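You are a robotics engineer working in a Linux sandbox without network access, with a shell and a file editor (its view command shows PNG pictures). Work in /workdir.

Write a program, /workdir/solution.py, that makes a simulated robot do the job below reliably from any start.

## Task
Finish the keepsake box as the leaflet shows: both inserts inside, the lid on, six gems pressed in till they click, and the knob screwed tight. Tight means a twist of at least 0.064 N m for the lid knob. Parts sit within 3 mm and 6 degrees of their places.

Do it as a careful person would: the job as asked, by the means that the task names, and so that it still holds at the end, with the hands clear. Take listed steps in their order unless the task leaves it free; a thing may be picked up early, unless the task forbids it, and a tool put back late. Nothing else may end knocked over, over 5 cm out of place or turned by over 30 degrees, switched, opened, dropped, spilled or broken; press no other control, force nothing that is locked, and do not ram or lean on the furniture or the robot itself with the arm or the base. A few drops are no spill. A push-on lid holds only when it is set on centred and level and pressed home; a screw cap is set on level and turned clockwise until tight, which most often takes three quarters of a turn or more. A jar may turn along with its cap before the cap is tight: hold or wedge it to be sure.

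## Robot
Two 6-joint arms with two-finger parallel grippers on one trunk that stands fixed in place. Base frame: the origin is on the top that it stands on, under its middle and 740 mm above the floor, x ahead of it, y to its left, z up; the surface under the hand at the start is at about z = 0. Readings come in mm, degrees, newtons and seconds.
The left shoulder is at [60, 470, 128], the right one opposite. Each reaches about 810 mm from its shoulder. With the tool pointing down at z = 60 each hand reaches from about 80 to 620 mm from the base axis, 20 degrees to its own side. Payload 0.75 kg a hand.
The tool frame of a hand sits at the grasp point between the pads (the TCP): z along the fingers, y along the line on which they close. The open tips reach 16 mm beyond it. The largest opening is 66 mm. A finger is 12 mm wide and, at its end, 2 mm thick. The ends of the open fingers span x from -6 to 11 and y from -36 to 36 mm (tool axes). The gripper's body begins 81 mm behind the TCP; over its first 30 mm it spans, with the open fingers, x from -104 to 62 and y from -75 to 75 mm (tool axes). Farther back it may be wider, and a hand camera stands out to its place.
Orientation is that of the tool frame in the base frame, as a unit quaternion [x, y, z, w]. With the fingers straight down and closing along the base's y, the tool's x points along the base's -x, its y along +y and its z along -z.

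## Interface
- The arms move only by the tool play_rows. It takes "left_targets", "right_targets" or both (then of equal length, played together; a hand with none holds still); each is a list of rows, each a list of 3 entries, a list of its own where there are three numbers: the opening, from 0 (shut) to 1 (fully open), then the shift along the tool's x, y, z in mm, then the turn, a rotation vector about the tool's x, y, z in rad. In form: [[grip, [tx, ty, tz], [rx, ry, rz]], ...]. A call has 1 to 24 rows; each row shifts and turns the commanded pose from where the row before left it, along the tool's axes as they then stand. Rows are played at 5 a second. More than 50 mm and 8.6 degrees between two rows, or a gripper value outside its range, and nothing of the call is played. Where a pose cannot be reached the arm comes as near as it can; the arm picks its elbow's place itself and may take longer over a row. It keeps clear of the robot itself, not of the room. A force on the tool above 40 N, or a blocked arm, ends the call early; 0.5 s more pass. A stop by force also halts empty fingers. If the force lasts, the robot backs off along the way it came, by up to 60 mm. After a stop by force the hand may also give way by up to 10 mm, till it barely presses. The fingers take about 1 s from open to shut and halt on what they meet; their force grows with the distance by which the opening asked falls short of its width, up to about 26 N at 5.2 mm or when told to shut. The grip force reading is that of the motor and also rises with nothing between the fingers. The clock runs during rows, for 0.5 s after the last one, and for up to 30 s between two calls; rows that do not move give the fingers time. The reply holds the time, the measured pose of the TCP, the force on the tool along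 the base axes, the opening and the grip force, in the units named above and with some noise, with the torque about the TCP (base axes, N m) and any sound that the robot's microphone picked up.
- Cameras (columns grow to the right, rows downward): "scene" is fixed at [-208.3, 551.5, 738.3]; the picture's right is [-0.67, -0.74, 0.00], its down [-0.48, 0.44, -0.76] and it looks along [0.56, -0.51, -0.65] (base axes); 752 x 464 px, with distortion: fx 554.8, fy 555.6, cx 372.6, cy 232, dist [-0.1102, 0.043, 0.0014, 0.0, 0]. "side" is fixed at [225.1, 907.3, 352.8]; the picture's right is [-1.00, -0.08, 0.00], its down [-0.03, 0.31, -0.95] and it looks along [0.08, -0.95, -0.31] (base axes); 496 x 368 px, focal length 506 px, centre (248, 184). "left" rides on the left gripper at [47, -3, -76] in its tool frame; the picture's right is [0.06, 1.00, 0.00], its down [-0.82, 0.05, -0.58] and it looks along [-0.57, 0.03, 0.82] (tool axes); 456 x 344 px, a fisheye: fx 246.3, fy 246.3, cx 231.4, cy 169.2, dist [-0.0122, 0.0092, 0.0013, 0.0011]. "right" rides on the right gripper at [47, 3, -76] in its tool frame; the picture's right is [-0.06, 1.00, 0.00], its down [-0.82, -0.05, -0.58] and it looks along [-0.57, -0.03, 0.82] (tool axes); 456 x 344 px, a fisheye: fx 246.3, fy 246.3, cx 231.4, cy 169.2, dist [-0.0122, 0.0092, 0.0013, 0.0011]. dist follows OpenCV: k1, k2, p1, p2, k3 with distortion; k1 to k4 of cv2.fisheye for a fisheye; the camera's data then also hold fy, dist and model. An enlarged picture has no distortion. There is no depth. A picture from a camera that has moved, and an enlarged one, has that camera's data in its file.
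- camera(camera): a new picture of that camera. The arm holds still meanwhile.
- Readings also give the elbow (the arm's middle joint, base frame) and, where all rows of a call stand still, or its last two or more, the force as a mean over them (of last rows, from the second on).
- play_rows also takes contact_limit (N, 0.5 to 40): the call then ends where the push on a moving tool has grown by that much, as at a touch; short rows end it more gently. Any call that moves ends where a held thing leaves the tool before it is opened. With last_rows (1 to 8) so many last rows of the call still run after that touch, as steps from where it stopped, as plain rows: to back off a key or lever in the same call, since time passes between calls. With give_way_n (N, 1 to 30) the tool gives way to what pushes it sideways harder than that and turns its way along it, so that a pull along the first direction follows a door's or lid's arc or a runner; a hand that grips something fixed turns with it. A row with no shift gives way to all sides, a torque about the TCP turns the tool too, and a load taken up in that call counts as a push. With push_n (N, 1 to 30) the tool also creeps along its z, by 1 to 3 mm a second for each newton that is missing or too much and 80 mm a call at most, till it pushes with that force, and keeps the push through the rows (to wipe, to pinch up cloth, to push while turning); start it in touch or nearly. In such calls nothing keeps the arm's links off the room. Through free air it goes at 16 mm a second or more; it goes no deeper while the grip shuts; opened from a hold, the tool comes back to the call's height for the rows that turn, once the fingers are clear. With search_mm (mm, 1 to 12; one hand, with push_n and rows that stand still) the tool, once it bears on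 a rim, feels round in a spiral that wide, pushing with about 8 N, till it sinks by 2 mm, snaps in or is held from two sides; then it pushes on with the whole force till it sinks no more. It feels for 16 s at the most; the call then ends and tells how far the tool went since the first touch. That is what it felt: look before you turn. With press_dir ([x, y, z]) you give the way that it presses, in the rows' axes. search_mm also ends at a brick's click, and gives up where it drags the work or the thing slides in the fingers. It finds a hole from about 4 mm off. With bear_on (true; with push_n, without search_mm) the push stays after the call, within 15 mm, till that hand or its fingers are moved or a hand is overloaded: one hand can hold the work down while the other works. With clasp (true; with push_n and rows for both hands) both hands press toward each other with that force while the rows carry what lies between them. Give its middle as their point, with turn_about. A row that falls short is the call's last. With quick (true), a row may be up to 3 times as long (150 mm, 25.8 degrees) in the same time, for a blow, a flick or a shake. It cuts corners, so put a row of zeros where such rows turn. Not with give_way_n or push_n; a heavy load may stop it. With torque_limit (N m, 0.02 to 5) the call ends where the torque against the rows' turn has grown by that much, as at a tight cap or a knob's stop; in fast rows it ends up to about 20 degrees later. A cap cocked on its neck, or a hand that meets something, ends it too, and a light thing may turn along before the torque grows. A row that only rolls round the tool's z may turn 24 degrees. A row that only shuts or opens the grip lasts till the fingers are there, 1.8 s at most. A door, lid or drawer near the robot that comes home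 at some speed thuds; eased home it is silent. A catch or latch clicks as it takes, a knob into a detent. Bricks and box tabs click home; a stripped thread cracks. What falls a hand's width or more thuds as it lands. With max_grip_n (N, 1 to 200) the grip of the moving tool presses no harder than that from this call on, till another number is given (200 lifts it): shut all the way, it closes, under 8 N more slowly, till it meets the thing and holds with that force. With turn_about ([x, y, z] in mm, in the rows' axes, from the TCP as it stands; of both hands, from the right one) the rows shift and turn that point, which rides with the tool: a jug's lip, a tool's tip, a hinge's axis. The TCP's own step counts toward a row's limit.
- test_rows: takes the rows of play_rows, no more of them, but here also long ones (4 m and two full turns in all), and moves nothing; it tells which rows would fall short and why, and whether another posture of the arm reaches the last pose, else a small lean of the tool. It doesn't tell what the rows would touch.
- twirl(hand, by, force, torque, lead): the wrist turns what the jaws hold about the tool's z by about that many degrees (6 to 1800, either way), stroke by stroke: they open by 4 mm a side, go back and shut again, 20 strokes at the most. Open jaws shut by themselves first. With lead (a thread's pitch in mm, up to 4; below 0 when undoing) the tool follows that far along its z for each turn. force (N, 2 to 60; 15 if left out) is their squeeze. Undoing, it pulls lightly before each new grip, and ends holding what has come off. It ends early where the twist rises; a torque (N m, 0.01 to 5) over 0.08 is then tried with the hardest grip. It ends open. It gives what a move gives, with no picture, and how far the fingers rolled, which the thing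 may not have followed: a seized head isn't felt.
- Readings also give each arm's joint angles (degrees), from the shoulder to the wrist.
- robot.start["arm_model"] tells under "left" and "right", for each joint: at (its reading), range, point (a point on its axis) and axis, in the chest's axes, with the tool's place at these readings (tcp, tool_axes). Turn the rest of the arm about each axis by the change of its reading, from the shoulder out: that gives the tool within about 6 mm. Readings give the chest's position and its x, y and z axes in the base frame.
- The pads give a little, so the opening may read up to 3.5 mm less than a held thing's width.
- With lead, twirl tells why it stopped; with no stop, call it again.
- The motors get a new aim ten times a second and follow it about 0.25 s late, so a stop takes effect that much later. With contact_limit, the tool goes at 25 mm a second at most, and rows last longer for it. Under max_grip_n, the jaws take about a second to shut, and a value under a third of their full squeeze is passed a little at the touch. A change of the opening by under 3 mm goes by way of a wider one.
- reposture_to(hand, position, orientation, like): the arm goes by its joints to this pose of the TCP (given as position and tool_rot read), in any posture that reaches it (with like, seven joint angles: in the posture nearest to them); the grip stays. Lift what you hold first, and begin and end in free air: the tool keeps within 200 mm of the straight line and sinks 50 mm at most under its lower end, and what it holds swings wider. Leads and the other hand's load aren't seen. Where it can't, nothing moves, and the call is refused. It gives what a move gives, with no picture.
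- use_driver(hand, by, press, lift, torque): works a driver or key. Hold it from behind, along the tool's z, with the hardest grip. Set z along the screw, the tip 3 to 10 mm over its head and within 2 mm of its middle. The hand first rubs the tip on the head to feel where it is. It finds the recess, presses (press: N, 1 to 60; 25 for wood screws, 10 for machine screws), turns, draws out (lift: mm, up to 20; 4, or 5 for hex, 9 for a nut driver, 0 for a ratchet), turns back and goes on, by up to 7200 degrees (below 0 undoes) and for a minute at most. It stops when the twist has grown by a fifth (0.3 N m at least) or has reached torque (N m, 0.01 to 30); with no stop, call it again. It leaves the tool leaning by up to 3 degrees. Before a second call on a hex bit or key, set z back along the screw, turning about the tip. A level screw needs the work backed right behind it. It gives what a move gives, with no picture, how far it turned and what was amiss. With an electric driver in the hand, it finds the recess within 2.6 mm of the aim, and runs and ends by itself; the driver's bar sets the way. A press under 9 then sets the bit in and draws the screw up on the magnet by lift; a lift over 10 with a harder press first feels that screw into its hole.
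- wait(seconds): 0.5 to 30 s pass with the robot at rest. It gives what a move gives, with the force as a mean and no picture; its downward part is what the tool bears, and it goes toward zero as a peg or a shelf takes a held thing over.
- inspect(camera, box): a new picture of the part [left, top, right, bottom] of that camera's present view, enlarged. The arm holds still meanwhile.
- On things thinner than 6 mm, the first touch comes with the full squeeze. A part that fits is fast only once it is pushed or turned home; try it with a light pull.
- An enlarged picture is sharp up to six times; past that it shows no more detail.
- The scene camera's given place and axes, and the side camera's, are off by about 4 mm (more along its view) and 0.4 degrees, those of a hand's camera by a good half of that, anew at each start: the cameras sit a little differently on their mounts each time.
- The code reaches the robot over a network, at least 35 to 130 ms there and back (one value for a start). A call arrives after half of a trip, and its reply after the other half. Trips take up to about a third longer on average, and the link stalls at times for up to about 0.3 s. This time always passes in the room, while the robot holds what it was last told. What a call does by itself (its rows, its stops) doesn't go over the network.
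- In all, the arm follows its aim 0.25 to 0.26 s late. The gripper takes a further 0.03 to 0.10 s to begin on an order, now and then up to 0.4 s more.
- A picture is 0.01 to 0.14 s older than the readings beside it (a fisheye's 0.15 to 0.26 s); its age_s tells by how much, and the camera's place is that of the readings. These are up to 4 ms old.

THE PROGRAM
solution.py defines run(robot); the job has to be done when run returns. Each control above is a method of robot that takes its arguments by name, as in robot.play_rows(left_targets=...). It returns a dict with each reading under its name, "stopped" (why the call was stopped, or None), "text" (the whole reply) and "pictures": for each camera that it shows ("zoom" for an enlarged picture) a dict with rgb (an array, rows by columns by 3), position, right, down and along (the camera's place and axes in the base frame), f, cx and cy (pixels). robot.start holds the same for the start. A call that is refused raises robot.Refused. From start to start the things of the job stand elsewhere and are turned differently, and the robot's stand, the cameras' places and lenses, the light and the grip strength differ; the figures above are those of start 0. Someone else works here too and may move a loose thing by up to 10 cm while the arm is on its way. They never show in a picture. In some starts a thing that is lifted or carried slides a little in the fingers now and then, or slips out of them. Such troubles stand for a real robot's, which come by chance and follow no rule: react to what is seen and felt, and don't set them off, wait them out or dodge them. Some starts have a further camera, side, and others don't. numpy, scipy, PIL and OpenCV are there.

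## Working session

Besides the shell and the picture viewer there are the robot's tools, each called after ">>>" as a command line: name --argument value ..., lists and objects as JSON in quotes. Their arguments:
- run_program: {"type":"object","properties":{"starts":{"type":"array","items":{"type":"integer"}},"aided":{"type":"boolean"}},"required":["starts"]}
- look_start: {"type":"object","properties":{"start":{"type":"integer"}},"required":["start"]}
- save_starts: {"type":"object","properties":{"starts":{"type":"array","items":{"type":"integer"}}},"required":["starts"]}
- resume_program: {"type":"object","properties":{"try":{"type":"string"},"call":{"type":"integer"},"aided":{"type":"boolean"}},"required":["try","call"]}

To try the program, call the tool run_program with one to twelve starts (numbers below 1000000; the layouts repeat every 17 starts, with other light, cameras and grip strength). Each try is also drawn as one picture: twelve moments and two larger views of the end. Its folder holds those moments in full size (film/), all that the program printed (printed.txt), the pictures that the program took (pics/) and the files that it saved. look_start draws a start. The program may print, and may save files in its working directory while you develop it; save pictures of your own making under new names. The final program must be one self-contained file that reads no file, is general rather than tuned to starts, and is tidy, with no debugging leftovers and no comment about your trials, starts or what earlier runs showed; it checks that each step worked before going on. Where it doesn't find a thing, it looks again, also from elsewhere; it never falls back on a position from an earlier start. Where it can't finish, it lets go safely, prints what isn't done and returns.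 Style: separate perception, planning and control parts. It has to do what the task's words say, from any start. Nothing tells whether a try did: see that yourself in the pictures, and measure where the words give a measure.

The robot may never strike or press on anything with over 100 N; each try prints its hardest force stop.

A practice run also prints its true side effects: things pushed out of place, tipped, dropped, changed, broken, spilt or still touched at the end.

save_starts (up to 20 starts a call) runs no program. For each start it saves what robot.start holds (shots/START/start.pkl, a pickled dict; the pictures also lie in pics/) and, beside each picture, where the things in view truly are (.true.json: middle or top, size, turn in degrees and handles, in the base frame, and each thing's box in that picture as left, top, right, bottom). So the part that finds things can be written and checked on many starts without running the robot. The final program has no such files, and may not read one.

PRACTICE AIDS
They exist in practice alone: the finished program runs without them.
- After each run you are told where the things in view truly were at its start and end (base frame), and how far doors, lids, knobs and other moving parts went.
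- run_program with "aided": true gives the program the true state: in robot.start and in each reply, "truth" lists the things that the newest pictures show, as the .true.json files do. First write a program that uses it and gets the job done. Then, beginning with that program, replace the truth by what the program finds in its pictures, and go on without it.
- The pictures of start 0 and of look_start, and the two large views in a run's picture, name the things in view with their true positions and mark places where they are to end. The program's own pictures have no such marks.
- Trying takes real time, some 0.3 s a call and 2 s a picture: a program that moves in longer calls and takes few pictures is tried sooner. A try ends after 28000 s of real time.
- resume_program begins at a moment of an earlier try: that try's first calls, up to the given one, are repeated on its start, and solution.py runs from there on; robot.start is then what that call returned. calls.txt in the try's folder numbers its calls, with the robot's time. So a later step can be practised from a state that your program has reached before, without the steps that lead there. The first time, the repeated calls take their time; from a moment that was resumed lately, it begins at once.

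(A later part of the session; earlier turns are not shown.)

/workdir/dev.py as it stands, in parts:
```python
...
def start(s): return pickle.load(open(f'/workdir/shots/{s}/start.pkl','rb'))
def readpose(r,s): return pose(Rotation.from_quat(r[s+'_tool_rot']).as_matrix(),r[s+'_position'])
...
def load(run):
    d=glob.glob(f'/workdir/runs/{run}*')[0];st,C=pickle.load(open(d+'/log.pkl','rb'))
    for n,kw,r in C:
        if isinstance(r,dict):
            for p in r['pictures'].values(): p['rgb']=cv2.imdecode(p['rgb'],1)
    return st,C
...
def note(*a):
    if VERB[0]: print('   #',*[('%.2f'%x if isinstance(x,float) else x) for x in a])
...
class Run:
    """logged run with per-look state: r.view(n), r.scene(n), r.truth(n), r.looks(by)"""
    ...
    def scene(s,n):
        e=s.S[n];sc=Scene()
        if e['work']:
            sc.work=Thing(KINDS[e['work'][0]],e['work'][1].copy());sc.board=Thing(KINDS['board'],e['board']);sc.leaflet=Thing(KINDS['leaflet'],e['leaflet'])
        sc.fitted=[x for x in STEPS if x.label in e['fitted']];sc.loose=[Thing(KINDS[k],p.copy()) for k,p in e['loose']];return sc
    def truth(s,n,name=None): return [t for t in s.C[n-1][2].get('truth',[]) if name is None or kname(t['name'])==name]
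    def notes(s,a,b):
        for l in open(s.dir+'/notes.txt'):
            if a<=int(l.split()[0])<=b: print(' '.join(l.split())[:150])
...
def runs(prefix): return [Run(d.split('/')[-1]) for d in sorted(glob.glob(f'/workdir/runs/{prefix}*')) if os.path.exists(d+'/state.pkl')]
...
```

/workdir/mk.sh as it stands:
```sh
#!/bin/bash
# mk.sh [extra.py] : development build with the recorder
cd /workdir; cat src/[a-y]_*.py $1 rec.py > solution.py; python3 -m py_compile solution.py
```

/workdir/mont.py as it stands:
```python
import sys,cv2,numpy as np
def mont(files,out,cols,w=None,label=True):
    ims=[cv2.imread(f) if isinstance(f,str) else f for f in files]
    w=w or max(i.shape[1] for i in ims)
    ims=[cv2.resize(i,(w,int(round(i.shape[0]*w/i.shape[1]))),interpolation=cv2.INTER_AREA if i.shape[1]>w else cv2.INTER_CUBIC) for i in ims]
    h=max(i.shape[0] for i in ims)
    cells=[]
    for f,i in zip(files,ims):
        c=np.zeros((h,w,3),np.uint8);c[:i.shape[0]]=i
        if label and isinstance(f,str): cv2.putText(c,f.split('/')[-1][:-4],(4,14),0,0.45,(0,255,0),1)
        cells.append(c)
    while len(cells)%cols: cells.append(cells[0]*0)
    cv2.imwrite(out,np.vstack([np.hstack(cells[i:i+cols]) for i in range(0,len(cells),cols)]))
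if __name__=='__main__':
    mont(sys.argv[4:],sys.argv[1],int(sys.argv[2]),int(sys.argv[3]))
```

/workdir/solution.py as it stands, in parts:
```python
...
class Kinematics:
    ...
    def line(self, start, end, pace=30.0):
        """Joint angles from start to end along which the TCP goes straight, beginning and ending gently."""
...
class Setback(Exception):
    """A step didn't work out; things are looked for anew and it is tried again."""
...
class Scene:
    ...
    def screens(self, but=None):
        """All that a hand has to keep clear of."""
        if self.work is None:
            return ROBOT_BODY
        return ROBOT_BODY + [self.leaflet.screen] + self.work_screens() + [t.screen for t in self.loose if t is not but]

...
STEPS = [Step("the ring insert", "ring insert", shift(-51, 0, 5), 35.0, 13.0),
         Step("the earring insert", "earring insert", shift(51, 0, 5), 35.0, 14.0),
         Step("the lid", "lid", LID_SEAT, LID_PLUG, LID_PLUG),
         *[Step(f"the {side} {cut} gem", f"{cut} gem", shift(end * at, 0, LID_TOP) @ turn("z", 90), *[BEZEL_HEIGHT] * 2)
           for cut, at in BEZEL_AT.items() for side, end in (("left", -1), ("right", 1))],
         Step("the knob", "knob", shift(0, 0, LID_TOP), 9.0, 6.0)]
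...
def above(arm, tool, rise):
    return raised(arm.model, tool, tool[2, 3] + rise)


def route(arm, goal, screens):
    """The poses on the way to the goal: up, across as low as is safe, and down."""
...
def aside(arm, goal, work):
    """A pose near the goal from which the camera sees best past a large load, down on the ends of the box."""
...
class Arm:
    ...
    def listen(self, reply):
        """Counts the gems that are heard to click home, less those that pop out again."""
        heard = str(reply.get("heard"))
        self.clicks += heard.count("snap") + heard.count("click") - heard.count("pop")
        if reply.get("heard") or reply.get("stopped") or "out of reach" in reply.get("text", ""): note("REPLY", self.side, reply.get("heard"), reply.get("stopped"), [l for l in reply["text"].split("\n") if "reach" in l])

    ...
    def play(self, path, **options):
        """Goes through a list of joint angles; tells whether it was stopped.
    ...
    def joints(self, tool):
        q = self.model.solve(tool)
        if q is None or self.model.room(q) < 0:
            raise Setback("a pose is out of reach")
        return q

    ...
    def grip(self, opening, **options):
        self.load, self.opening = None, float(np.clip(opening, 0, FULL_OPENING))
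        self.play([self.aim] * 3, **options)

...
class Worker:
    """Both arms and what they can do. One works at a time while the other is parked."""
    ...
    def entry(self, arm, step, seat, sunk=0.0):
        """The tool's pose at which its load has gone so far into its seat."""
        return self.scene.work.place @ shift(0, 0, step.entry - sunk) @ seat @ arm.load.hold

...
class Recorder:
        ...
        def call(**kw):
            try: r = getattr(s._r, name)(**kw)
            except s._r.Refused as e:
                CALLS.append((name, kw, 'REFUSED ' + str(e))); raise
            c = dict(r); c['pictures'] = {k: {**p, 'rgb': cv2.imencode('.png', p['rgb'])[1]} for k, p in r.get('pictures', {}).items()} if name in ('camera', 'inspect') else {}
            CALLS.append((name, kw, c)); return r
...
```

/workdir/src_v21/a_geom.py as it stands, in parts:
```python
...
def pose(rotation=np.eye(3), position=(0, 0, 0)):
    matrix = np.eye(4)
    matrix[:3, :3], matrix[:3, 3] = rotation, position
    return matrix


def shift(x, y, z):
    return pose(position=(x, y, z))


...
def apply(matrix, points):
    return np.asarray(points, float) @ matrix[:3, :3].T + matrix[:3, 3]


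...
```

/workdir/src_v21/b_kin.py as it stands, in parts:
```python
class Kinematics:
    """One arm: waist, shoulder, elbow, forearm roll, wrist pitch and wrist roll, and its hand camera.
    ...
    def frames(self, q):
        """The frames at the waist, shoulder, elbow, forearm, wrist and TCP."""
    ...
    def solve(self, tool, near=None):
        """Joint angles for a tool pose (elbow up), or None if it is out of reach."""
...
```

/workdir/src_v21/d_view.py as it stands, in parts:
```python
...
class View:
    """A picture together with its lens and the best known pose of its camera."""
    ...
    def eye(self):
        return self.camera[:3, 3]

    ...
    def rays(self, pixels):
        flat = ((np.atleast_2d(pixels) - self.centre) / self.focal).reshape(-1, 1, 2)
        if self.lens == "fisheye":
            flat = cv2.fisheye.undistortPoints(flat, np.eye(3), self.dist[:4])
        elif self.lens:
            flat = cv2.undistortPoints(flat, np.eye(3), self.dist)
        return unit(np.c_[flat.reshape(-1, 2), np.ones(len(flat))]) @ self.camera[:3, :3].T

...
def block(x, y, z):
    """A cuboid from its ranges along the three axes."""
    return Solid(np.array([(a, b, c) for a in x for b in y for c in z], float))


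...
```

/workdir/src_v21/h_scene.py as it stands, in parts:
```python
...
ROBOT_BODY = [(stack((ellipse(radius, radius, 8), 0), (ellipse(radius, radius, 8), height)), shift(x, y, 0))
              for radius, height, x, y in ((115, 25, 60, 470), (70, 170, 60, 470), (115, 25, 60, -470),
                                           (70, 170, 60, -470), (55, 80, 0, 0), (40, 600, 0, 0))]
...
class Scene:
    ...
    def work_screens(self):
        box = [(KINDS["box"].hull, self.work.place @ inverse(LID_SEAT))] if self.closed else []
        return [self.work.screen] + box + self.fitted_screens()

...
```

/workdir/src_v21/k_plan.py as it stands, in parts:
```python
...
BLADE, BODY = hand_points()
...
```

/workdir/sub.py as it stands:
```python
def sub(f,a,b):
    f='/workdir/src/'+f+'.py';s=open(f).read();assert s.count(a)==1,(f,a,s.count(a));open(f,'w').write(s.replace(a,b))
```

```bash
cd /workdir && export OMP_NUM_THREADS=1 && cat > t71.py <<'E'
import glob,pickle,collections,re,sys
cnt=collections.Counter()
for d in sorted(glob.glob('runs/0*')):
    try: st,C=pickle.load(open(d+'/log.pkl','rb'))
    except Exception as e: continue
    if not(isinstance(C,list) and C and isinstance(C[0],tuple)): continue
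    for i,e in enumerate(C):
        c=e[2]
        if isinstance(c,dict):
            for l in c.get('text','').split('\n'):
                if l.startswith(('left_','right_','chest','time','left joints','right joints','stops so')): continue
                k=re.sub(r'[-\d.]+','#',l)[:100];cnt[k]+=1
                if 'leant' in l or 'blocked' in l or 'knock' in l or 'touch' in l: print(d[5:],i+1,l[:110],c.get('left_position') if 'left' in l else c.get('right_position'))
for k,v in cnt.most_common(45): print(v,k)
E
python3 t71.py | cut -c1-200 | tail -70; ls runs/021_start106 runs/021_start106/film
```

```text
012_start0 116 the left tool went since the first touch: [-4.4, 5.8, -7.1] [371.8, 40.5, 66.5]
017_start17 115 the left tool went since the first touch: [-4.5, 2.7, -6.7] [371.2, 40.7, 66.0]
018_start54 55 the left tool went since the first touch: [2.9, 1.6, -11.3] [377.8, 86.5, 64.7]
018_start54 153 the left tool went since the first touch: [-2.3, 2.9, -5.6] [374.8, 36.6, 65.5]
018_start60 133 the left tool went since the first touch: [-3.8, 2.8, -4.9] [369.4, -14.4, 64.6]
018_start62 121 the left tool went since the first touch: [-2.0, -0.2, -3.5] [368.7, -56.3, 66.5]
018_start64 189 the left tool went since the first touch: [-6.7, 1.5, -5.6] [318.8, 87.4, 64.9]
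018_start65 110 the left tool went since the first touch: [0.5, -1.1, -5.6] [367.3, 30.2, 69.7]
019_start69 135 the left tool went since the first touch: [3.9, -3.8, -1.7] [375.3, 85.5, 64.1]
019_start71 140 the left tool went since the first touch: [-5.7, 2.7, -0.9] [363.5, 34.2, 64.5]
019_start79 134 the left tool went since the first touch: [-5.0, 3.6, -1.0] [367.1, -52.9, 66.2]
020_start101 131 the left tool went since the first touch: [-3.3, 1.2, -6.0] [320.6, 90.0, 63.9]
020_start85 130 the left tool went since the first touch: [-2.0, 3.7, -6.5] [368.3, 39.2, 65.9]
020_start92 238 the left tool went since the first touch: [5.5, 0.7, -4.4] [330.5, 91.2, 67.8]
021_start105 52 the left tool went since the first touch: [-0.8, 1.2, -9.0] [373.3, 80.6, 68.7]
021_start106 430 the right forearm leant on something, up to 21 N [258.0, -510.3, 111.5]
021_start106 431 the right forearm leant on something, up to 29 N [257.6, -509.9, 105.8]
021_start106 431 stopped in row 4 (right hand): the arm was blocked; the commanded pose is now the measured one [257.6, -509.9, 105.8]
021_start110 160 the left tool went since the first touch: [-6.3, 1.7, -1.5] [312.7, 93.5, 67.2]
021_start111 51 the left tool went since the first touch: [-9.1, 5.8, -12.7] [364.1, 32.2, 63.4]
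4055 # times; it has an f, cx and cy of its own
1841 taken
174 heard: snap
17 the left tool went since the first touch: [#, #, #]
10 fingers rolled: #
10 strokes: #
9 stopped in row # (left hand): it sank and bears again, or is held from two sides; the commanded pose
8 right hand out of reach, approached as far as the arm can: row # (row #: the arm would meet the robo
8 stopped in row # (left hand): the torque grew by the amount asked; the commanded pose is now the mea
6 stopped: the jaws are shut, and hold nothing
5 stopped in row # (right hand): the held thing left the tool; the commanded pose is now the measured 
3 right hand out of reach, approached as far as the arm can: row # (row #: the arm can't take that pos
3 heard: pop
2 stopped: the arm has no room for the strokes
2 stopped in row # (left hand): the held thing left the tool; the commanded pose is now the measured o
2 stopped in row # (right hand): the torque grew by the amount asked; the commanded pose is now the me
2 the right forearm leant on something, up to # N
1 stopped: the twist at the wrist rose to the torque asked for
1 stopped: the force on the tool changed by as much as was asked; the commanded pose is now the measur
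1 heard: pop, pop
1 left hand out of reach, approached as far as the arm can: row # (row #: the arm would meet the robot
1 stopped in row # (right hand): the force on the tool passed its limit at # N (the readings are from 
1 stopped in row # (right hand): the arm was blocked; the commanded pose is now the measured one
runs/021_start106:
calls.txt
film
film.png
log.pkl
notes.txt
pics
printed.txt
solution.py
state.pkl

runs/021_start106/film:
00_0s.png
01_47s.png
02_106s.png
03_164s.png
04_258s.png
05_361s.png
06_558s.png
07_765s.png
08_946s.png
09_1113s.png
10_1376s.png
11_1573s.png
```

View /workdir/runs/021_start106/film.png

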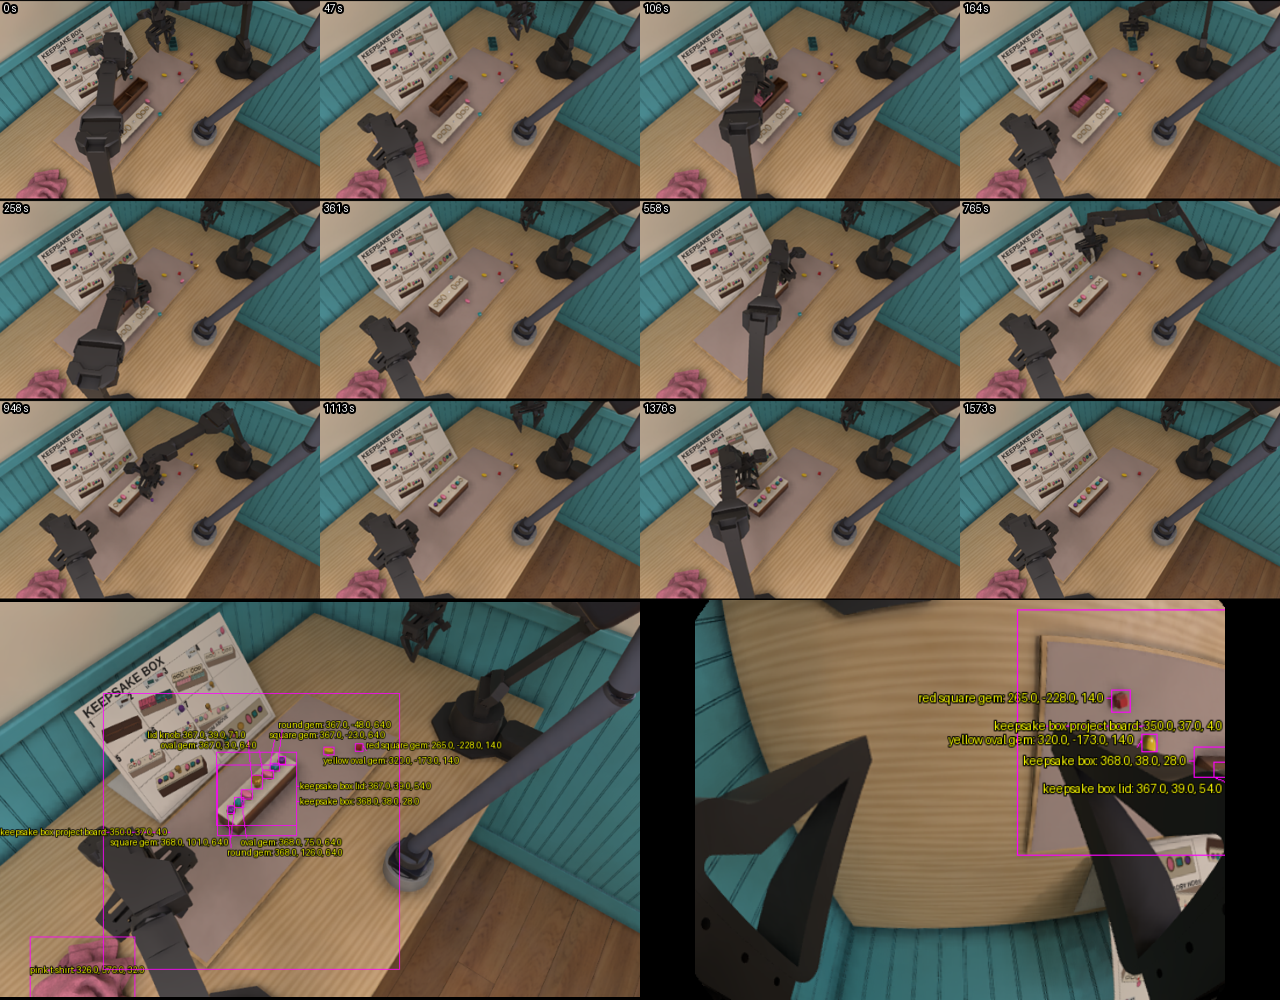

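```bash
cd /workdir && export OMP_NUM_THREADS=1 && cat > t72.py <<'E'
from dev import *
# how far out sideways / back / forward do wrist, elbow and hand body go
for r in runs('019')+runs('020')+runs('021'):
    K={s:Kinematics(r.st,s) for s in('left','right')};T={s:readpose(r.st,s) for s in K}
    ext={s:np.zeros(4) for s in K};by=[e for e in r.S.values() if e['board'] is not None][0]['board'][:2,3]
    for i,(n,kw,c) in enumerate(r.C):
        for s in K:
            if s+'_targets' in kw and isinstance(c,dict):
                for g,t,w in kw[s+'_targets']:
                    T[s]=T[s]@pose(Rotation.from_rotvec(w).as_matrix(),t)
                    q=K[s].solve(T[s])
                    if q is None: continue
                    F=K[s].frames(q);m=1 if s=='left' else -1
                    ext[s]=np.maximum(ext[s],[m*F[2][1,3],m*F[4][1,3],(m*apply(T[s],BODY)[:,1]).max(),-F[2][0,3]])
                if c['stopped'] or 'push_n' in kw or 'out of reach' in c['text']: T[s]=readpose(c,s)
    print(r.name[4:],by.round(),ext['left'].round(),ext['right'].round())
print(K['right'].hand)
r=Run('021_start106');n=max(r.S);
import json
p=r.st['pictures']['scene'];v=View(p)
cv2.imwrite('v/a.png',cv2.resize(p['rgb'][:,:,::-1],None,fx=1.5,fy=1.5))
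for px in [(497/1.0,0)]: pass
E
rm -f v/a.png; python3 t72.py
```

```text
start68 [354.  38.] [525. 494. 596.  54.] [581. 477. 548.  49.]
start69 [349.  88.] [522. 410. 484.  52.] [531. 403. 476.  51.]
start71 [353.  39.] [535. 405. 479.  56.] [573. 491. 558.  54.]
start74 [295.  38.] [545. 403. 476.  51.] [555. 406. 482.  51.]
start76 [302.  87.] [535. 407. 478.  55.] [551. 455. 520.  55.]
start77 [348. -10.] [524. 406. 481.  55.] [548. 584. 642.  51.]
start79 [353. -61.] [533. 411. 482.  64.] [542. 632. 703.  48.]
start83 [297.  89.] [561. 443. 506.  57.] [554. 403. 479.  48.]
start101 [306.  88.] [538. 415. 497.  54.] [554. 465. 529.  47.]
start85 [354.  37.] [522. 407. 482.  53.] [548. 491. 558.  50.]
start86 [349.  88.] [523. 407. 481.  53.] [532. 402. 477.  50.]
start87 [300.  89.] [542. 462. 522.  55.] [550. 405. 479.  55.]
start90 [353. -17.] [523. 403. 485.  50.] [546. 571. 628.  53.]
start92 [304.  88.] [531. 452. 521.  53.] [537. 469. 544.  49.]
start96 [353. -59.] [525. 406. 480.  54.] [557. 725. 796.  49.]
start97 [300.  88.] [552. 483. 555.  51.] [536. 406. 483.  51.]
start98 [300.  86.] [529. 451. 516.  48.] [551. 404. 477.  52.]
start99 [348.  43.] [524. 410. 475.  56.] [550. 573. 645.  52.]
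start104 [299.  88.] [541. 461. 521.  54.] [545. 407. 479.  49.]
start105 [351.  39.] [533. 403. 480.  53.] [547. 419. 479.  54.]
start106 [352.  43.] [524. 407. 477.  57.] [524. 659. 724.  53.]
start108 [295.  38.] [545. 405. 477.  52.] [555. 404. 480.  50.]
start109 [303.  87.] [524. 450. 520.  53.] [537. 469. 544.  51.]
start110 [301.  86.] [549. 428. 500.  61.] [528. 467. 532.  55.]
start111 [347. -11.] [525. 406. 481.  54.] [546. 580. 647.  51.]
start112 [298.  91.] [538. 419. 484.  56.] [548. 515. 586.  51.]
start117 [297.  93.] [530. 453. 516.  56.] [556. 402. 479.  50.]
start118 [304.  87.] [538. 408. 486.  51.] [535. 464. 528.  49.]
199.74891739381218
```

View /workdir/v/a.png

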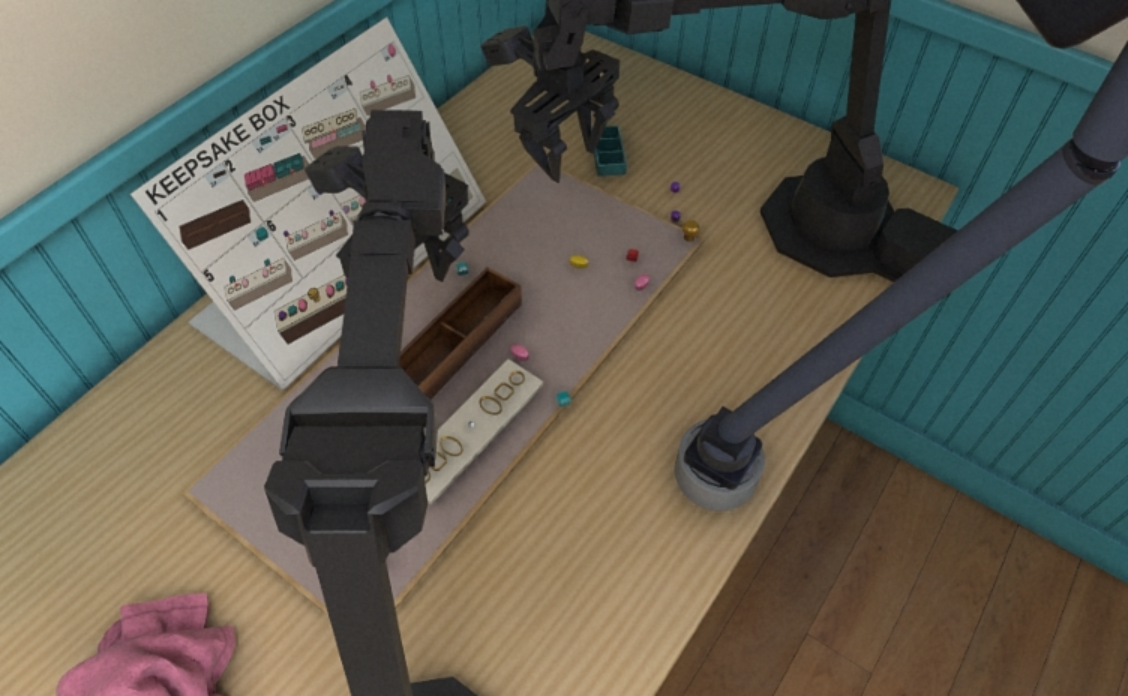

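```bash
cd /workdir && export OMP_NUM_THREADS=1 && cat > t73.py <<'E'
from dev import *
r=Run('021_start106');v=View(r.st['pictures']['scene'])
for px in [(957,189),(600,40),(0,463),(190,312),(490,68),(700,85)]:
    d=v.rays(np.array(px)/1.5)[0];print(px,(v.eye-d*v.eye[2]/d[2])-[350,37,0])
mx=0
for r in runs('019')+runs('020')+runs('021'):
    K={s:Kinematics(r.st,s) for s in('left','right')};by=[e for e in r.S.values() if e['board'] is not None][0]['board'][:2,3]
    x=max(apply(readpose(c,s),BODY)[:,0].max() for n,kw,c in r.C for s in K if s+'_targets' in kw and isinstance(c,dict))
    print(int(x-by[0]),end=' ')
E
python3 t73.py; grep -n "ROBOT_BODY" src/*.py *.py | cut -c1-150
```

```text
(957, 189) [-437.09 -703.19    0.  ]
(600, 40) [ 246.96 -706.39    0.  ]
(0, 463) [375.15 467.86   0.  ]
(190, 312) [361.42 164.14   0.  ]
(490, 68) [ 360.3  -519.54    0.  ]
(700, 85) [  27.93 -693.19    0.  ]
264 263 254 260 253 297 316 259 305 265 263 278 284 258 317 318 254 259 311 255 207 324 260 276 315 276 258 306 src/h_scene.py:10:ROBOT_BODY = [(stack((ellipse(radius, radius, 8), 0), (ellipse(radius, radius, 8), height)), shift(x, y, 0))
src/h_scene.py:90:            return ROBOT_BODY
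src/h_scene.py:91:        return ROBOT_BODY + [self.leaflet.screen] + self.work_screens() + [t.screen for t in self.loose if t is not but]
solution.py:857:ROBOT_BODY = [(stack((ellipse(radius, radius, 8), 0), (ellipse(radius, radius, 8), height)), shift(x, y, 0))
solution.py:937:            return ROBOT_BODY
solution.py:938:        return ROBOT_BODY + [self.leaflet.screen] + self.work_screens() + [t.screen for t in self.loose if t is not but]
t57.py:14:                for tag,scr in (('post',ROBOT_BODY[4:]),('sh',ROBOT_BODY[:4]),('leaf',[sc.leaflet.screen])):
```

```bash
cd /workdir && export OMP_NUM_THREADS=1 && cat > e1.py <<'E'
from sub import sub
sub('h_scene','FAR_LOOK, NEAR_LOOK =','''# Walls may stand at the edges of the table, which lie so far from the middle of the board
WALLS = [block(x, y, (0, 900)) for x, y in (((365, 450), (-790, 790)), ((-500, 450), (-790, -700)), ((-500, 450), (700, 790)))]
FAR_LOOK, NEAR_LOOK =''')
sub('h_scene','''        return ROBOT_BODY + [self.leaflet.screen] + self.work_screens() + [t.screen for t in self.loose if t is not but]''',
'''        walls = [(wall, shift(*self.board.place[:2, 3], 0)) for wall in WALLS]
        things = [thing.screen for thing in [self.leaflet, *self.loose] if thing is not but]
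        return ROBOT_BODY + walls + self.work_screens() + things''')
sub('m_arm','''            short = "out of reach" in reply["text"]''','''            short = "out of reach" in reply["text"] or "leant on" in reply["text"]''')
sub('m_arm','A goal that proves out of reach is barred','A goal that proves out of reach, or blocked, is barred')
E
python3 e1.py; cat > t74.py <<'E'
from dev import *
r=Run('021_start110')
for n in (96,100,102,104,112,116,120,124,128,132,136,140,150,158,166,170):
    while n not in r.S: n+=1
    print(n,r.S[n]['by'],[(t['centre'],t['yaw'],t['tilt']) for t in r.truth(n,'lid')],[(t['centre'],t['yaw']) for t in r.truth(n,'box')])
r.notes(96,109)
E
python3 t74.py; cat t54.py; python3 t54.py 021 | cut -c1-200 | head -20
```

```text
97 sits [([234.0, 360.0, 20.0], -88.0, 0)] [([320.0, 92.0, 28.0], -90.0)]
101 pick [([234.0, 360.0, 20.0], -88.0, 0)] [([320.0, 92.0, 28.0], -90.0)]
104 pick [([234.0, 360.0, 20.0], -88.0, 0)] [([320.0, 92.0, 28.0], -90.0)]
104 pick [([234.0, 360.0, 20.0], -88.0, 0)] [([320.0, 92.0, 28.0], -90.0)]
112 survey [([268.0, 363.0, 20.0], -88.0, 0)] [([320.0, 92.0, 28.0], -90.0)]
116 survey [([268.0, 363.0, 20.0], -88.0, 0)] [([320.0, 92.0, 28.0], -90.0)]
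120 survey [([268.0, 363.0, 20.0], -88.0, 0)] [([320.0, 92.0, 28.0], -90.0)]
124 survey [([268.0, 363.0, 20.0], -88.0, 0)] [([320.0, 92.0, 28.0], -90.0)]
128 survey [([268.0, 363.0, 20.0], -88.0, 0)] [([320.0, 92.0, 28.0], -90.0)]
132 survey [([268.0, 363.0, 20.0], -88.0, 0)] [([320.0, 92.0, 28.0], -90.0)]
136 sits [([268.0, 363.0, 20.0], -88.0, 0)] [([320.0, 92.0, 28.0], -90.0)]
140 examine [([268.0, 363.0, 20.0], -88.0, 0)] [([320.0, 92.0, 28.0], -90.0)]
150 pick [([265.0, 365.0, 54.0], -87.0, 1)] [([320.0, 92.0, 28.0], -90.0)]
167 sits [([311.0, 97.0, 54.0], -87.0, 0)] [([311.0, 96.0, 28.0], -87.0)]
167 sits [([311.0, 97.0, 54.0], -87.0, 0)] [([311.0, 96.0, 28.0], -87.0)]
170 sits [([311.0, 97.0, 54.0], -87.0, 0)] [([311.0, 96.0, 28.0], -87.0)]
97 tie [0.67 0.56] [-0.73 -1.9 1.03] [ 0.29 -1.61 1.08]
97 seated earring insert [0.68 0.48 0.33 0.28 0.33 0.38] 256 [ 0.03 0.77 1.63 0.2 0.97 -0.32] [1. 0.65]
97 SEATED? the earring insert True [320.0, 42.0, 25.0] 0 90.00
99 examine lid left [0.84] [0.8]
99 lies [236.82 359.27 18.83] 0.80 92.03
99 PLAN the lid left 180 0 True 1.59 [321.33 91.96 43.03] 0.24
101 fit lid 0.94 0.89 574 [ 1.9 0.05 -0.05 0.13 0.54 0.03]
103 poised 2 0.47 [ 0.01 -0.1 0.19]
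104 fit lid 0.91 0.89 1135 [ 0.24 -0.13 -0.11 0.02 -0.21 -0.01]
104 poised 0 0.46 [0. 0.13 0.2 ]
107 lowered [-0.71 -1.47 -0.8 -0.18 0.22 0.26]
108 gripped 18.90 58.00
109 SETBACK the lid the fingers missed the lid
from dev import *
for r in runs(sys.argv[1]):
    last=None;o=[]
    for n in sorted(r.S):
        T=r.truth(n,'box')
        if not T: continue
        p=np.r_[T[0]['centre'][:2],T[0]['yaw']]
        if last is not None and np.abs(p-last[1]).max()>1.5: o.append('%d-%d f%d %s'%(last[0],n,len(r.S[last[0]]['fitted']),(p-last[1]).astype(int)))
        last=(n,p)
    print(r.name[-3:],*o)
    print('    slides:',*[' '.join(l.split())[:70]+';' for l in open(r.dir+'/notes.txt') if l.split()[1]=='fit' and r.S.get(int(l.split()[0]),{}).get('by')=='see_work' and r.S[int(l.split()[0])]['load'][0] in l and max(abs(float(x)) for x in l.replace('[',' ').split()[-6:-4] if x!=']')>2.0 and not l.rstrip().endswith(' ]')])
104 41-55 f0 [-1  5  0] 77-93 f1 [ 1 -3  0] 359-368 f6 [-2  2 -1]
    slides:
105 44-63 f0 [1 2 0] 88-110 f1 [-2 -5  0] 296-306 f4 [ 0 -2  0]
    slides:
106 43-57 f0 [-1  4  0] 84-104 f1 [ 0 -4  0]
    slides:
108 42-54 f0 [-2  5 -1] 79-94 f1 [ 0 -3  0]
    slides:
109 43-60 f0 [-1  5  0] 83-102 f1 [ 0 -4 -1]
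    slides:
110 42-54 f0 [0 7 0] 77-95 f1 [ 0 -2  0] 156-167 f2 [-9  4  3]
    slides:
111 43-65 f0 [ 1  2 -1] 87-108 f1 [-1 -4  0]
    slides:
112 75-96 f0 [0 2 0] 117-127 f1 [-1 -2  0]
    slides:
117 44-64 f0 [-1  4  0] 87-106 f1 [-2 -3  0]
    slides:
118 45-67 f0 [0 2 0] 93-118 f1 [ 1 -4  0] 472-483 f5 [-2  1  1]
    slides:
```

```bash
cd /workdir && export OMP_NUM_THREADS=1 && cat > t75.py <<'E'
from dev import *
for r in runs('018')+runs('019')+runs('020')+runs('021'):
    L=[' '.join(l.split()) for l in open(r.dir+'/notes.txt')]
    for i,l in enumerate(L):
        if 'SETBACK' in l and 'slipped' in l:
            n=int(l.split()[0]);c=r.C[n-1];side='left' if 'left_targets' in c[1] else 'right'
            g=[int(x.split()[0]) for x in L[:i] if x.split()[1]=='gripped'][-1]
            k=l.split(' the ')[-1].split(' slipped')[0]
            nxt=[m for m in r.S if m>n and r.S[m]['by']=='examine'][:1]
            print(r.name[4:],k,'call',n-g,'dt',round(c[2]['time']-r.C[g-1][2]['time'],1),'from',r.C[g-1][2][side+'_position'],'at',c[2][side+'_position'],[(t['centre'],t['tilt']) for m in nxt for t in r.truth(m,k)][:2])
E
python3 t75.py | cut -c1-220; cat runs/021_start118/calls.txt | head -3
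```

```text
start74 fingers call 3 dt 4.4 from [138.3, 82.9, 23.2] at [143.9, 82.9, 106.6] []
start77 fingers call 1 dt 2.7 from [313.6, -101.7, 36.6] at [311.2, -104.6, 71.1] []
start101 fingers call 4 dt 11.2 from [463.5, -205.2, 18.8] at [229.0, -32.1, 98.0] []
start99 fingers call 5 dt 9.6 from [192.8, -336.6, 20.9] at [373.6, -18.8, 90.1] []
start117 fingers call 1 dt 2.6 from [421.2, 22.4, 43.8] at [419.9, 24.2, 90.1] []
start118 fingers call 3 dt 7.2 from [467.3, -206.8, 15.9] at [367.9, -134.9, 110.8] []
start118 fingers call 5 dt 15.3 from [365.2, -111.9, 24.9] at [219.7, -6.8, 122.2] []
1 1.8 s play_rows
2 3.6 s play_rows
3 7.5 s play_rows
```

```bash
cd /workdir && export OMP_NUM_THREADS=1 && cat > e2.py <<'E'
from sub import sub
sub('m_arm','''    def listen(self, reply):
        """Counts the gems that are heard to click home, less those that pop out again."""
        heard = str(reply.get("heard"))
        self.clicks += heard.count("snap") + heard.count("click") - heard.count("pop")
        if reply.get("heard") or reply.get("stopped") or "out of reach" in reply.get("text", ""): note("REPLY", self.side, reply.get("heard"), reply.get("stopped"), [l for l in reply["text"].split("\\n") if "reach" in l])
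''','''    def call(self, control, **arguments):
        """Uses one of the robot's controls. Counts the gems that are heard to click home, less those that pop out."""
        try:
            reply = control(**arguments)
        except self.robot.Refused as refusal:
            raise Setback(f"a call was refused ({refusal})") from refusal
        heard = str(reply.get("heard"))
        self.clicks += heard.count("snap") + heard.count("click") - heard.count("pop")
        note("REPLY", self.side, reply.get("heard"), reply.get("stopped"), [l for l in reply["text"].split("\\n") if "reach" in l or "leant" in l]) if reply.get("heard") or reply.get("stopped") or "out of reach" in reply["text"] or "leant" in reply["text"] else None
        return reply
''')
sub('m_arm','''        self.twist = -np.dot(reply[side + "_moment"], tool[:3, 2])
        self.listen(reply)
''','''        self.twist = -np.dot(reply[side + "_moment"], tool[:3, 2])
''')
sub('m_arm','''            try:
                reply = self.robot.play_rows(**{self.side + "_targets": rows[first:first + 24]}, **options)
            except self.robot.Refused as refusal:
                raise Setback(f"a move was refused ({refusal})") from refusal
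''','''            reply = self.call(self.robot.play_rows, **{self.side + "_targets": rows[first:first + 24]}, **options)
''')
sub('m_arm','reply = self.robot.camera(camera=self.side)','reply = self.call(self.robot.camera, camera=self.side)')
sub('m_arm','''reply = self.robot.inspect(camera=self.side, box=box.astype(int).tolist())
        self.listen(reply)
''','''reply = self.call(self.robot.inspect, camera=self.side, box=box.astype(int).tolist())
''')
sub('p_job','''            start = arm.q[5]
''','')
sub('p_job','note("stroke", arm.q[5] - start, tight','note("stroke", arm.q[5], tight')
E
python3 e2.py; cat > inject.py <<'E'


_align = Worker.align
PENDING = {}
def align2(s, arm, step, seat):
    if not PENDING:
        rng = np.random.default_rng(int(abs(sum(arm.robot.start["right_position"])) * 10))
        PENDING.update({STEPS[rng.integers(3)].label: rng.uniform(0.45, 1.0), "the knob": rng.uniform(0.3, 1.0),
                        STEPS[rng.integers(3, 9)].label: rng.uniform(0.85, 1.0), "": None})
    share = PENDING.pop(step.label, None)
    if share:
        goal = s.entry(arm, step, seat)
        goal = above(arm, goal, 30) if step.kind.small else aside(arm, goal, s.scene.work)
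        path = [arm.aim]
        for tool in route(arm, goal, s.scene.screens(arm.load.part)):
            path += arm.model.line(path[-1], arm.joints(tool), 30)
        at = np.array([arm.model.tool(q)[:3, 3] for q in path])
        way = np.r_[0, np.cumsum(np.linalg.norm(np.diff(at, axis=0), axis=1))]
        cut = int(np.searchsorted(way, share * way[-1]))
        arm.play(path[1:cut + 1])
        arm.grip(arm.width + 10)
        note("INJECT", step.label, share, arm.tool[:3, 3])
        raise Setback(f"injected drop at {arm.tool[:3, 3].round()}")
    return _align(s, arm, step, seat)
Worker.align = align2
E
./mk.sh inject.py && python3 undef.py solution.py | grep -v "unused local"; grep -n "def reply\|text" runs/021_start106/calls.txt | head -2; python3 - <<'E'
from dev import *
r=Run('021_start106');print([ (n,sorted(c.keys())[:12],c['text'][:80]) for n,kw,c in r.C if n in('camera','inspect')][::40][:2])
E
```

```text
unused globals set()
unused methods []
unused attrs set()
[('camera', ['pictures', 'stopped', 'taken', 'text', 'truth'], 'taken'), ('inspect', ['1.44 times; it has an f, cx and cy of its own', 'pictures', 'stopped', 'text', 'truth'], '1.44 times; it has an f, cx and cy of its own')]
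```

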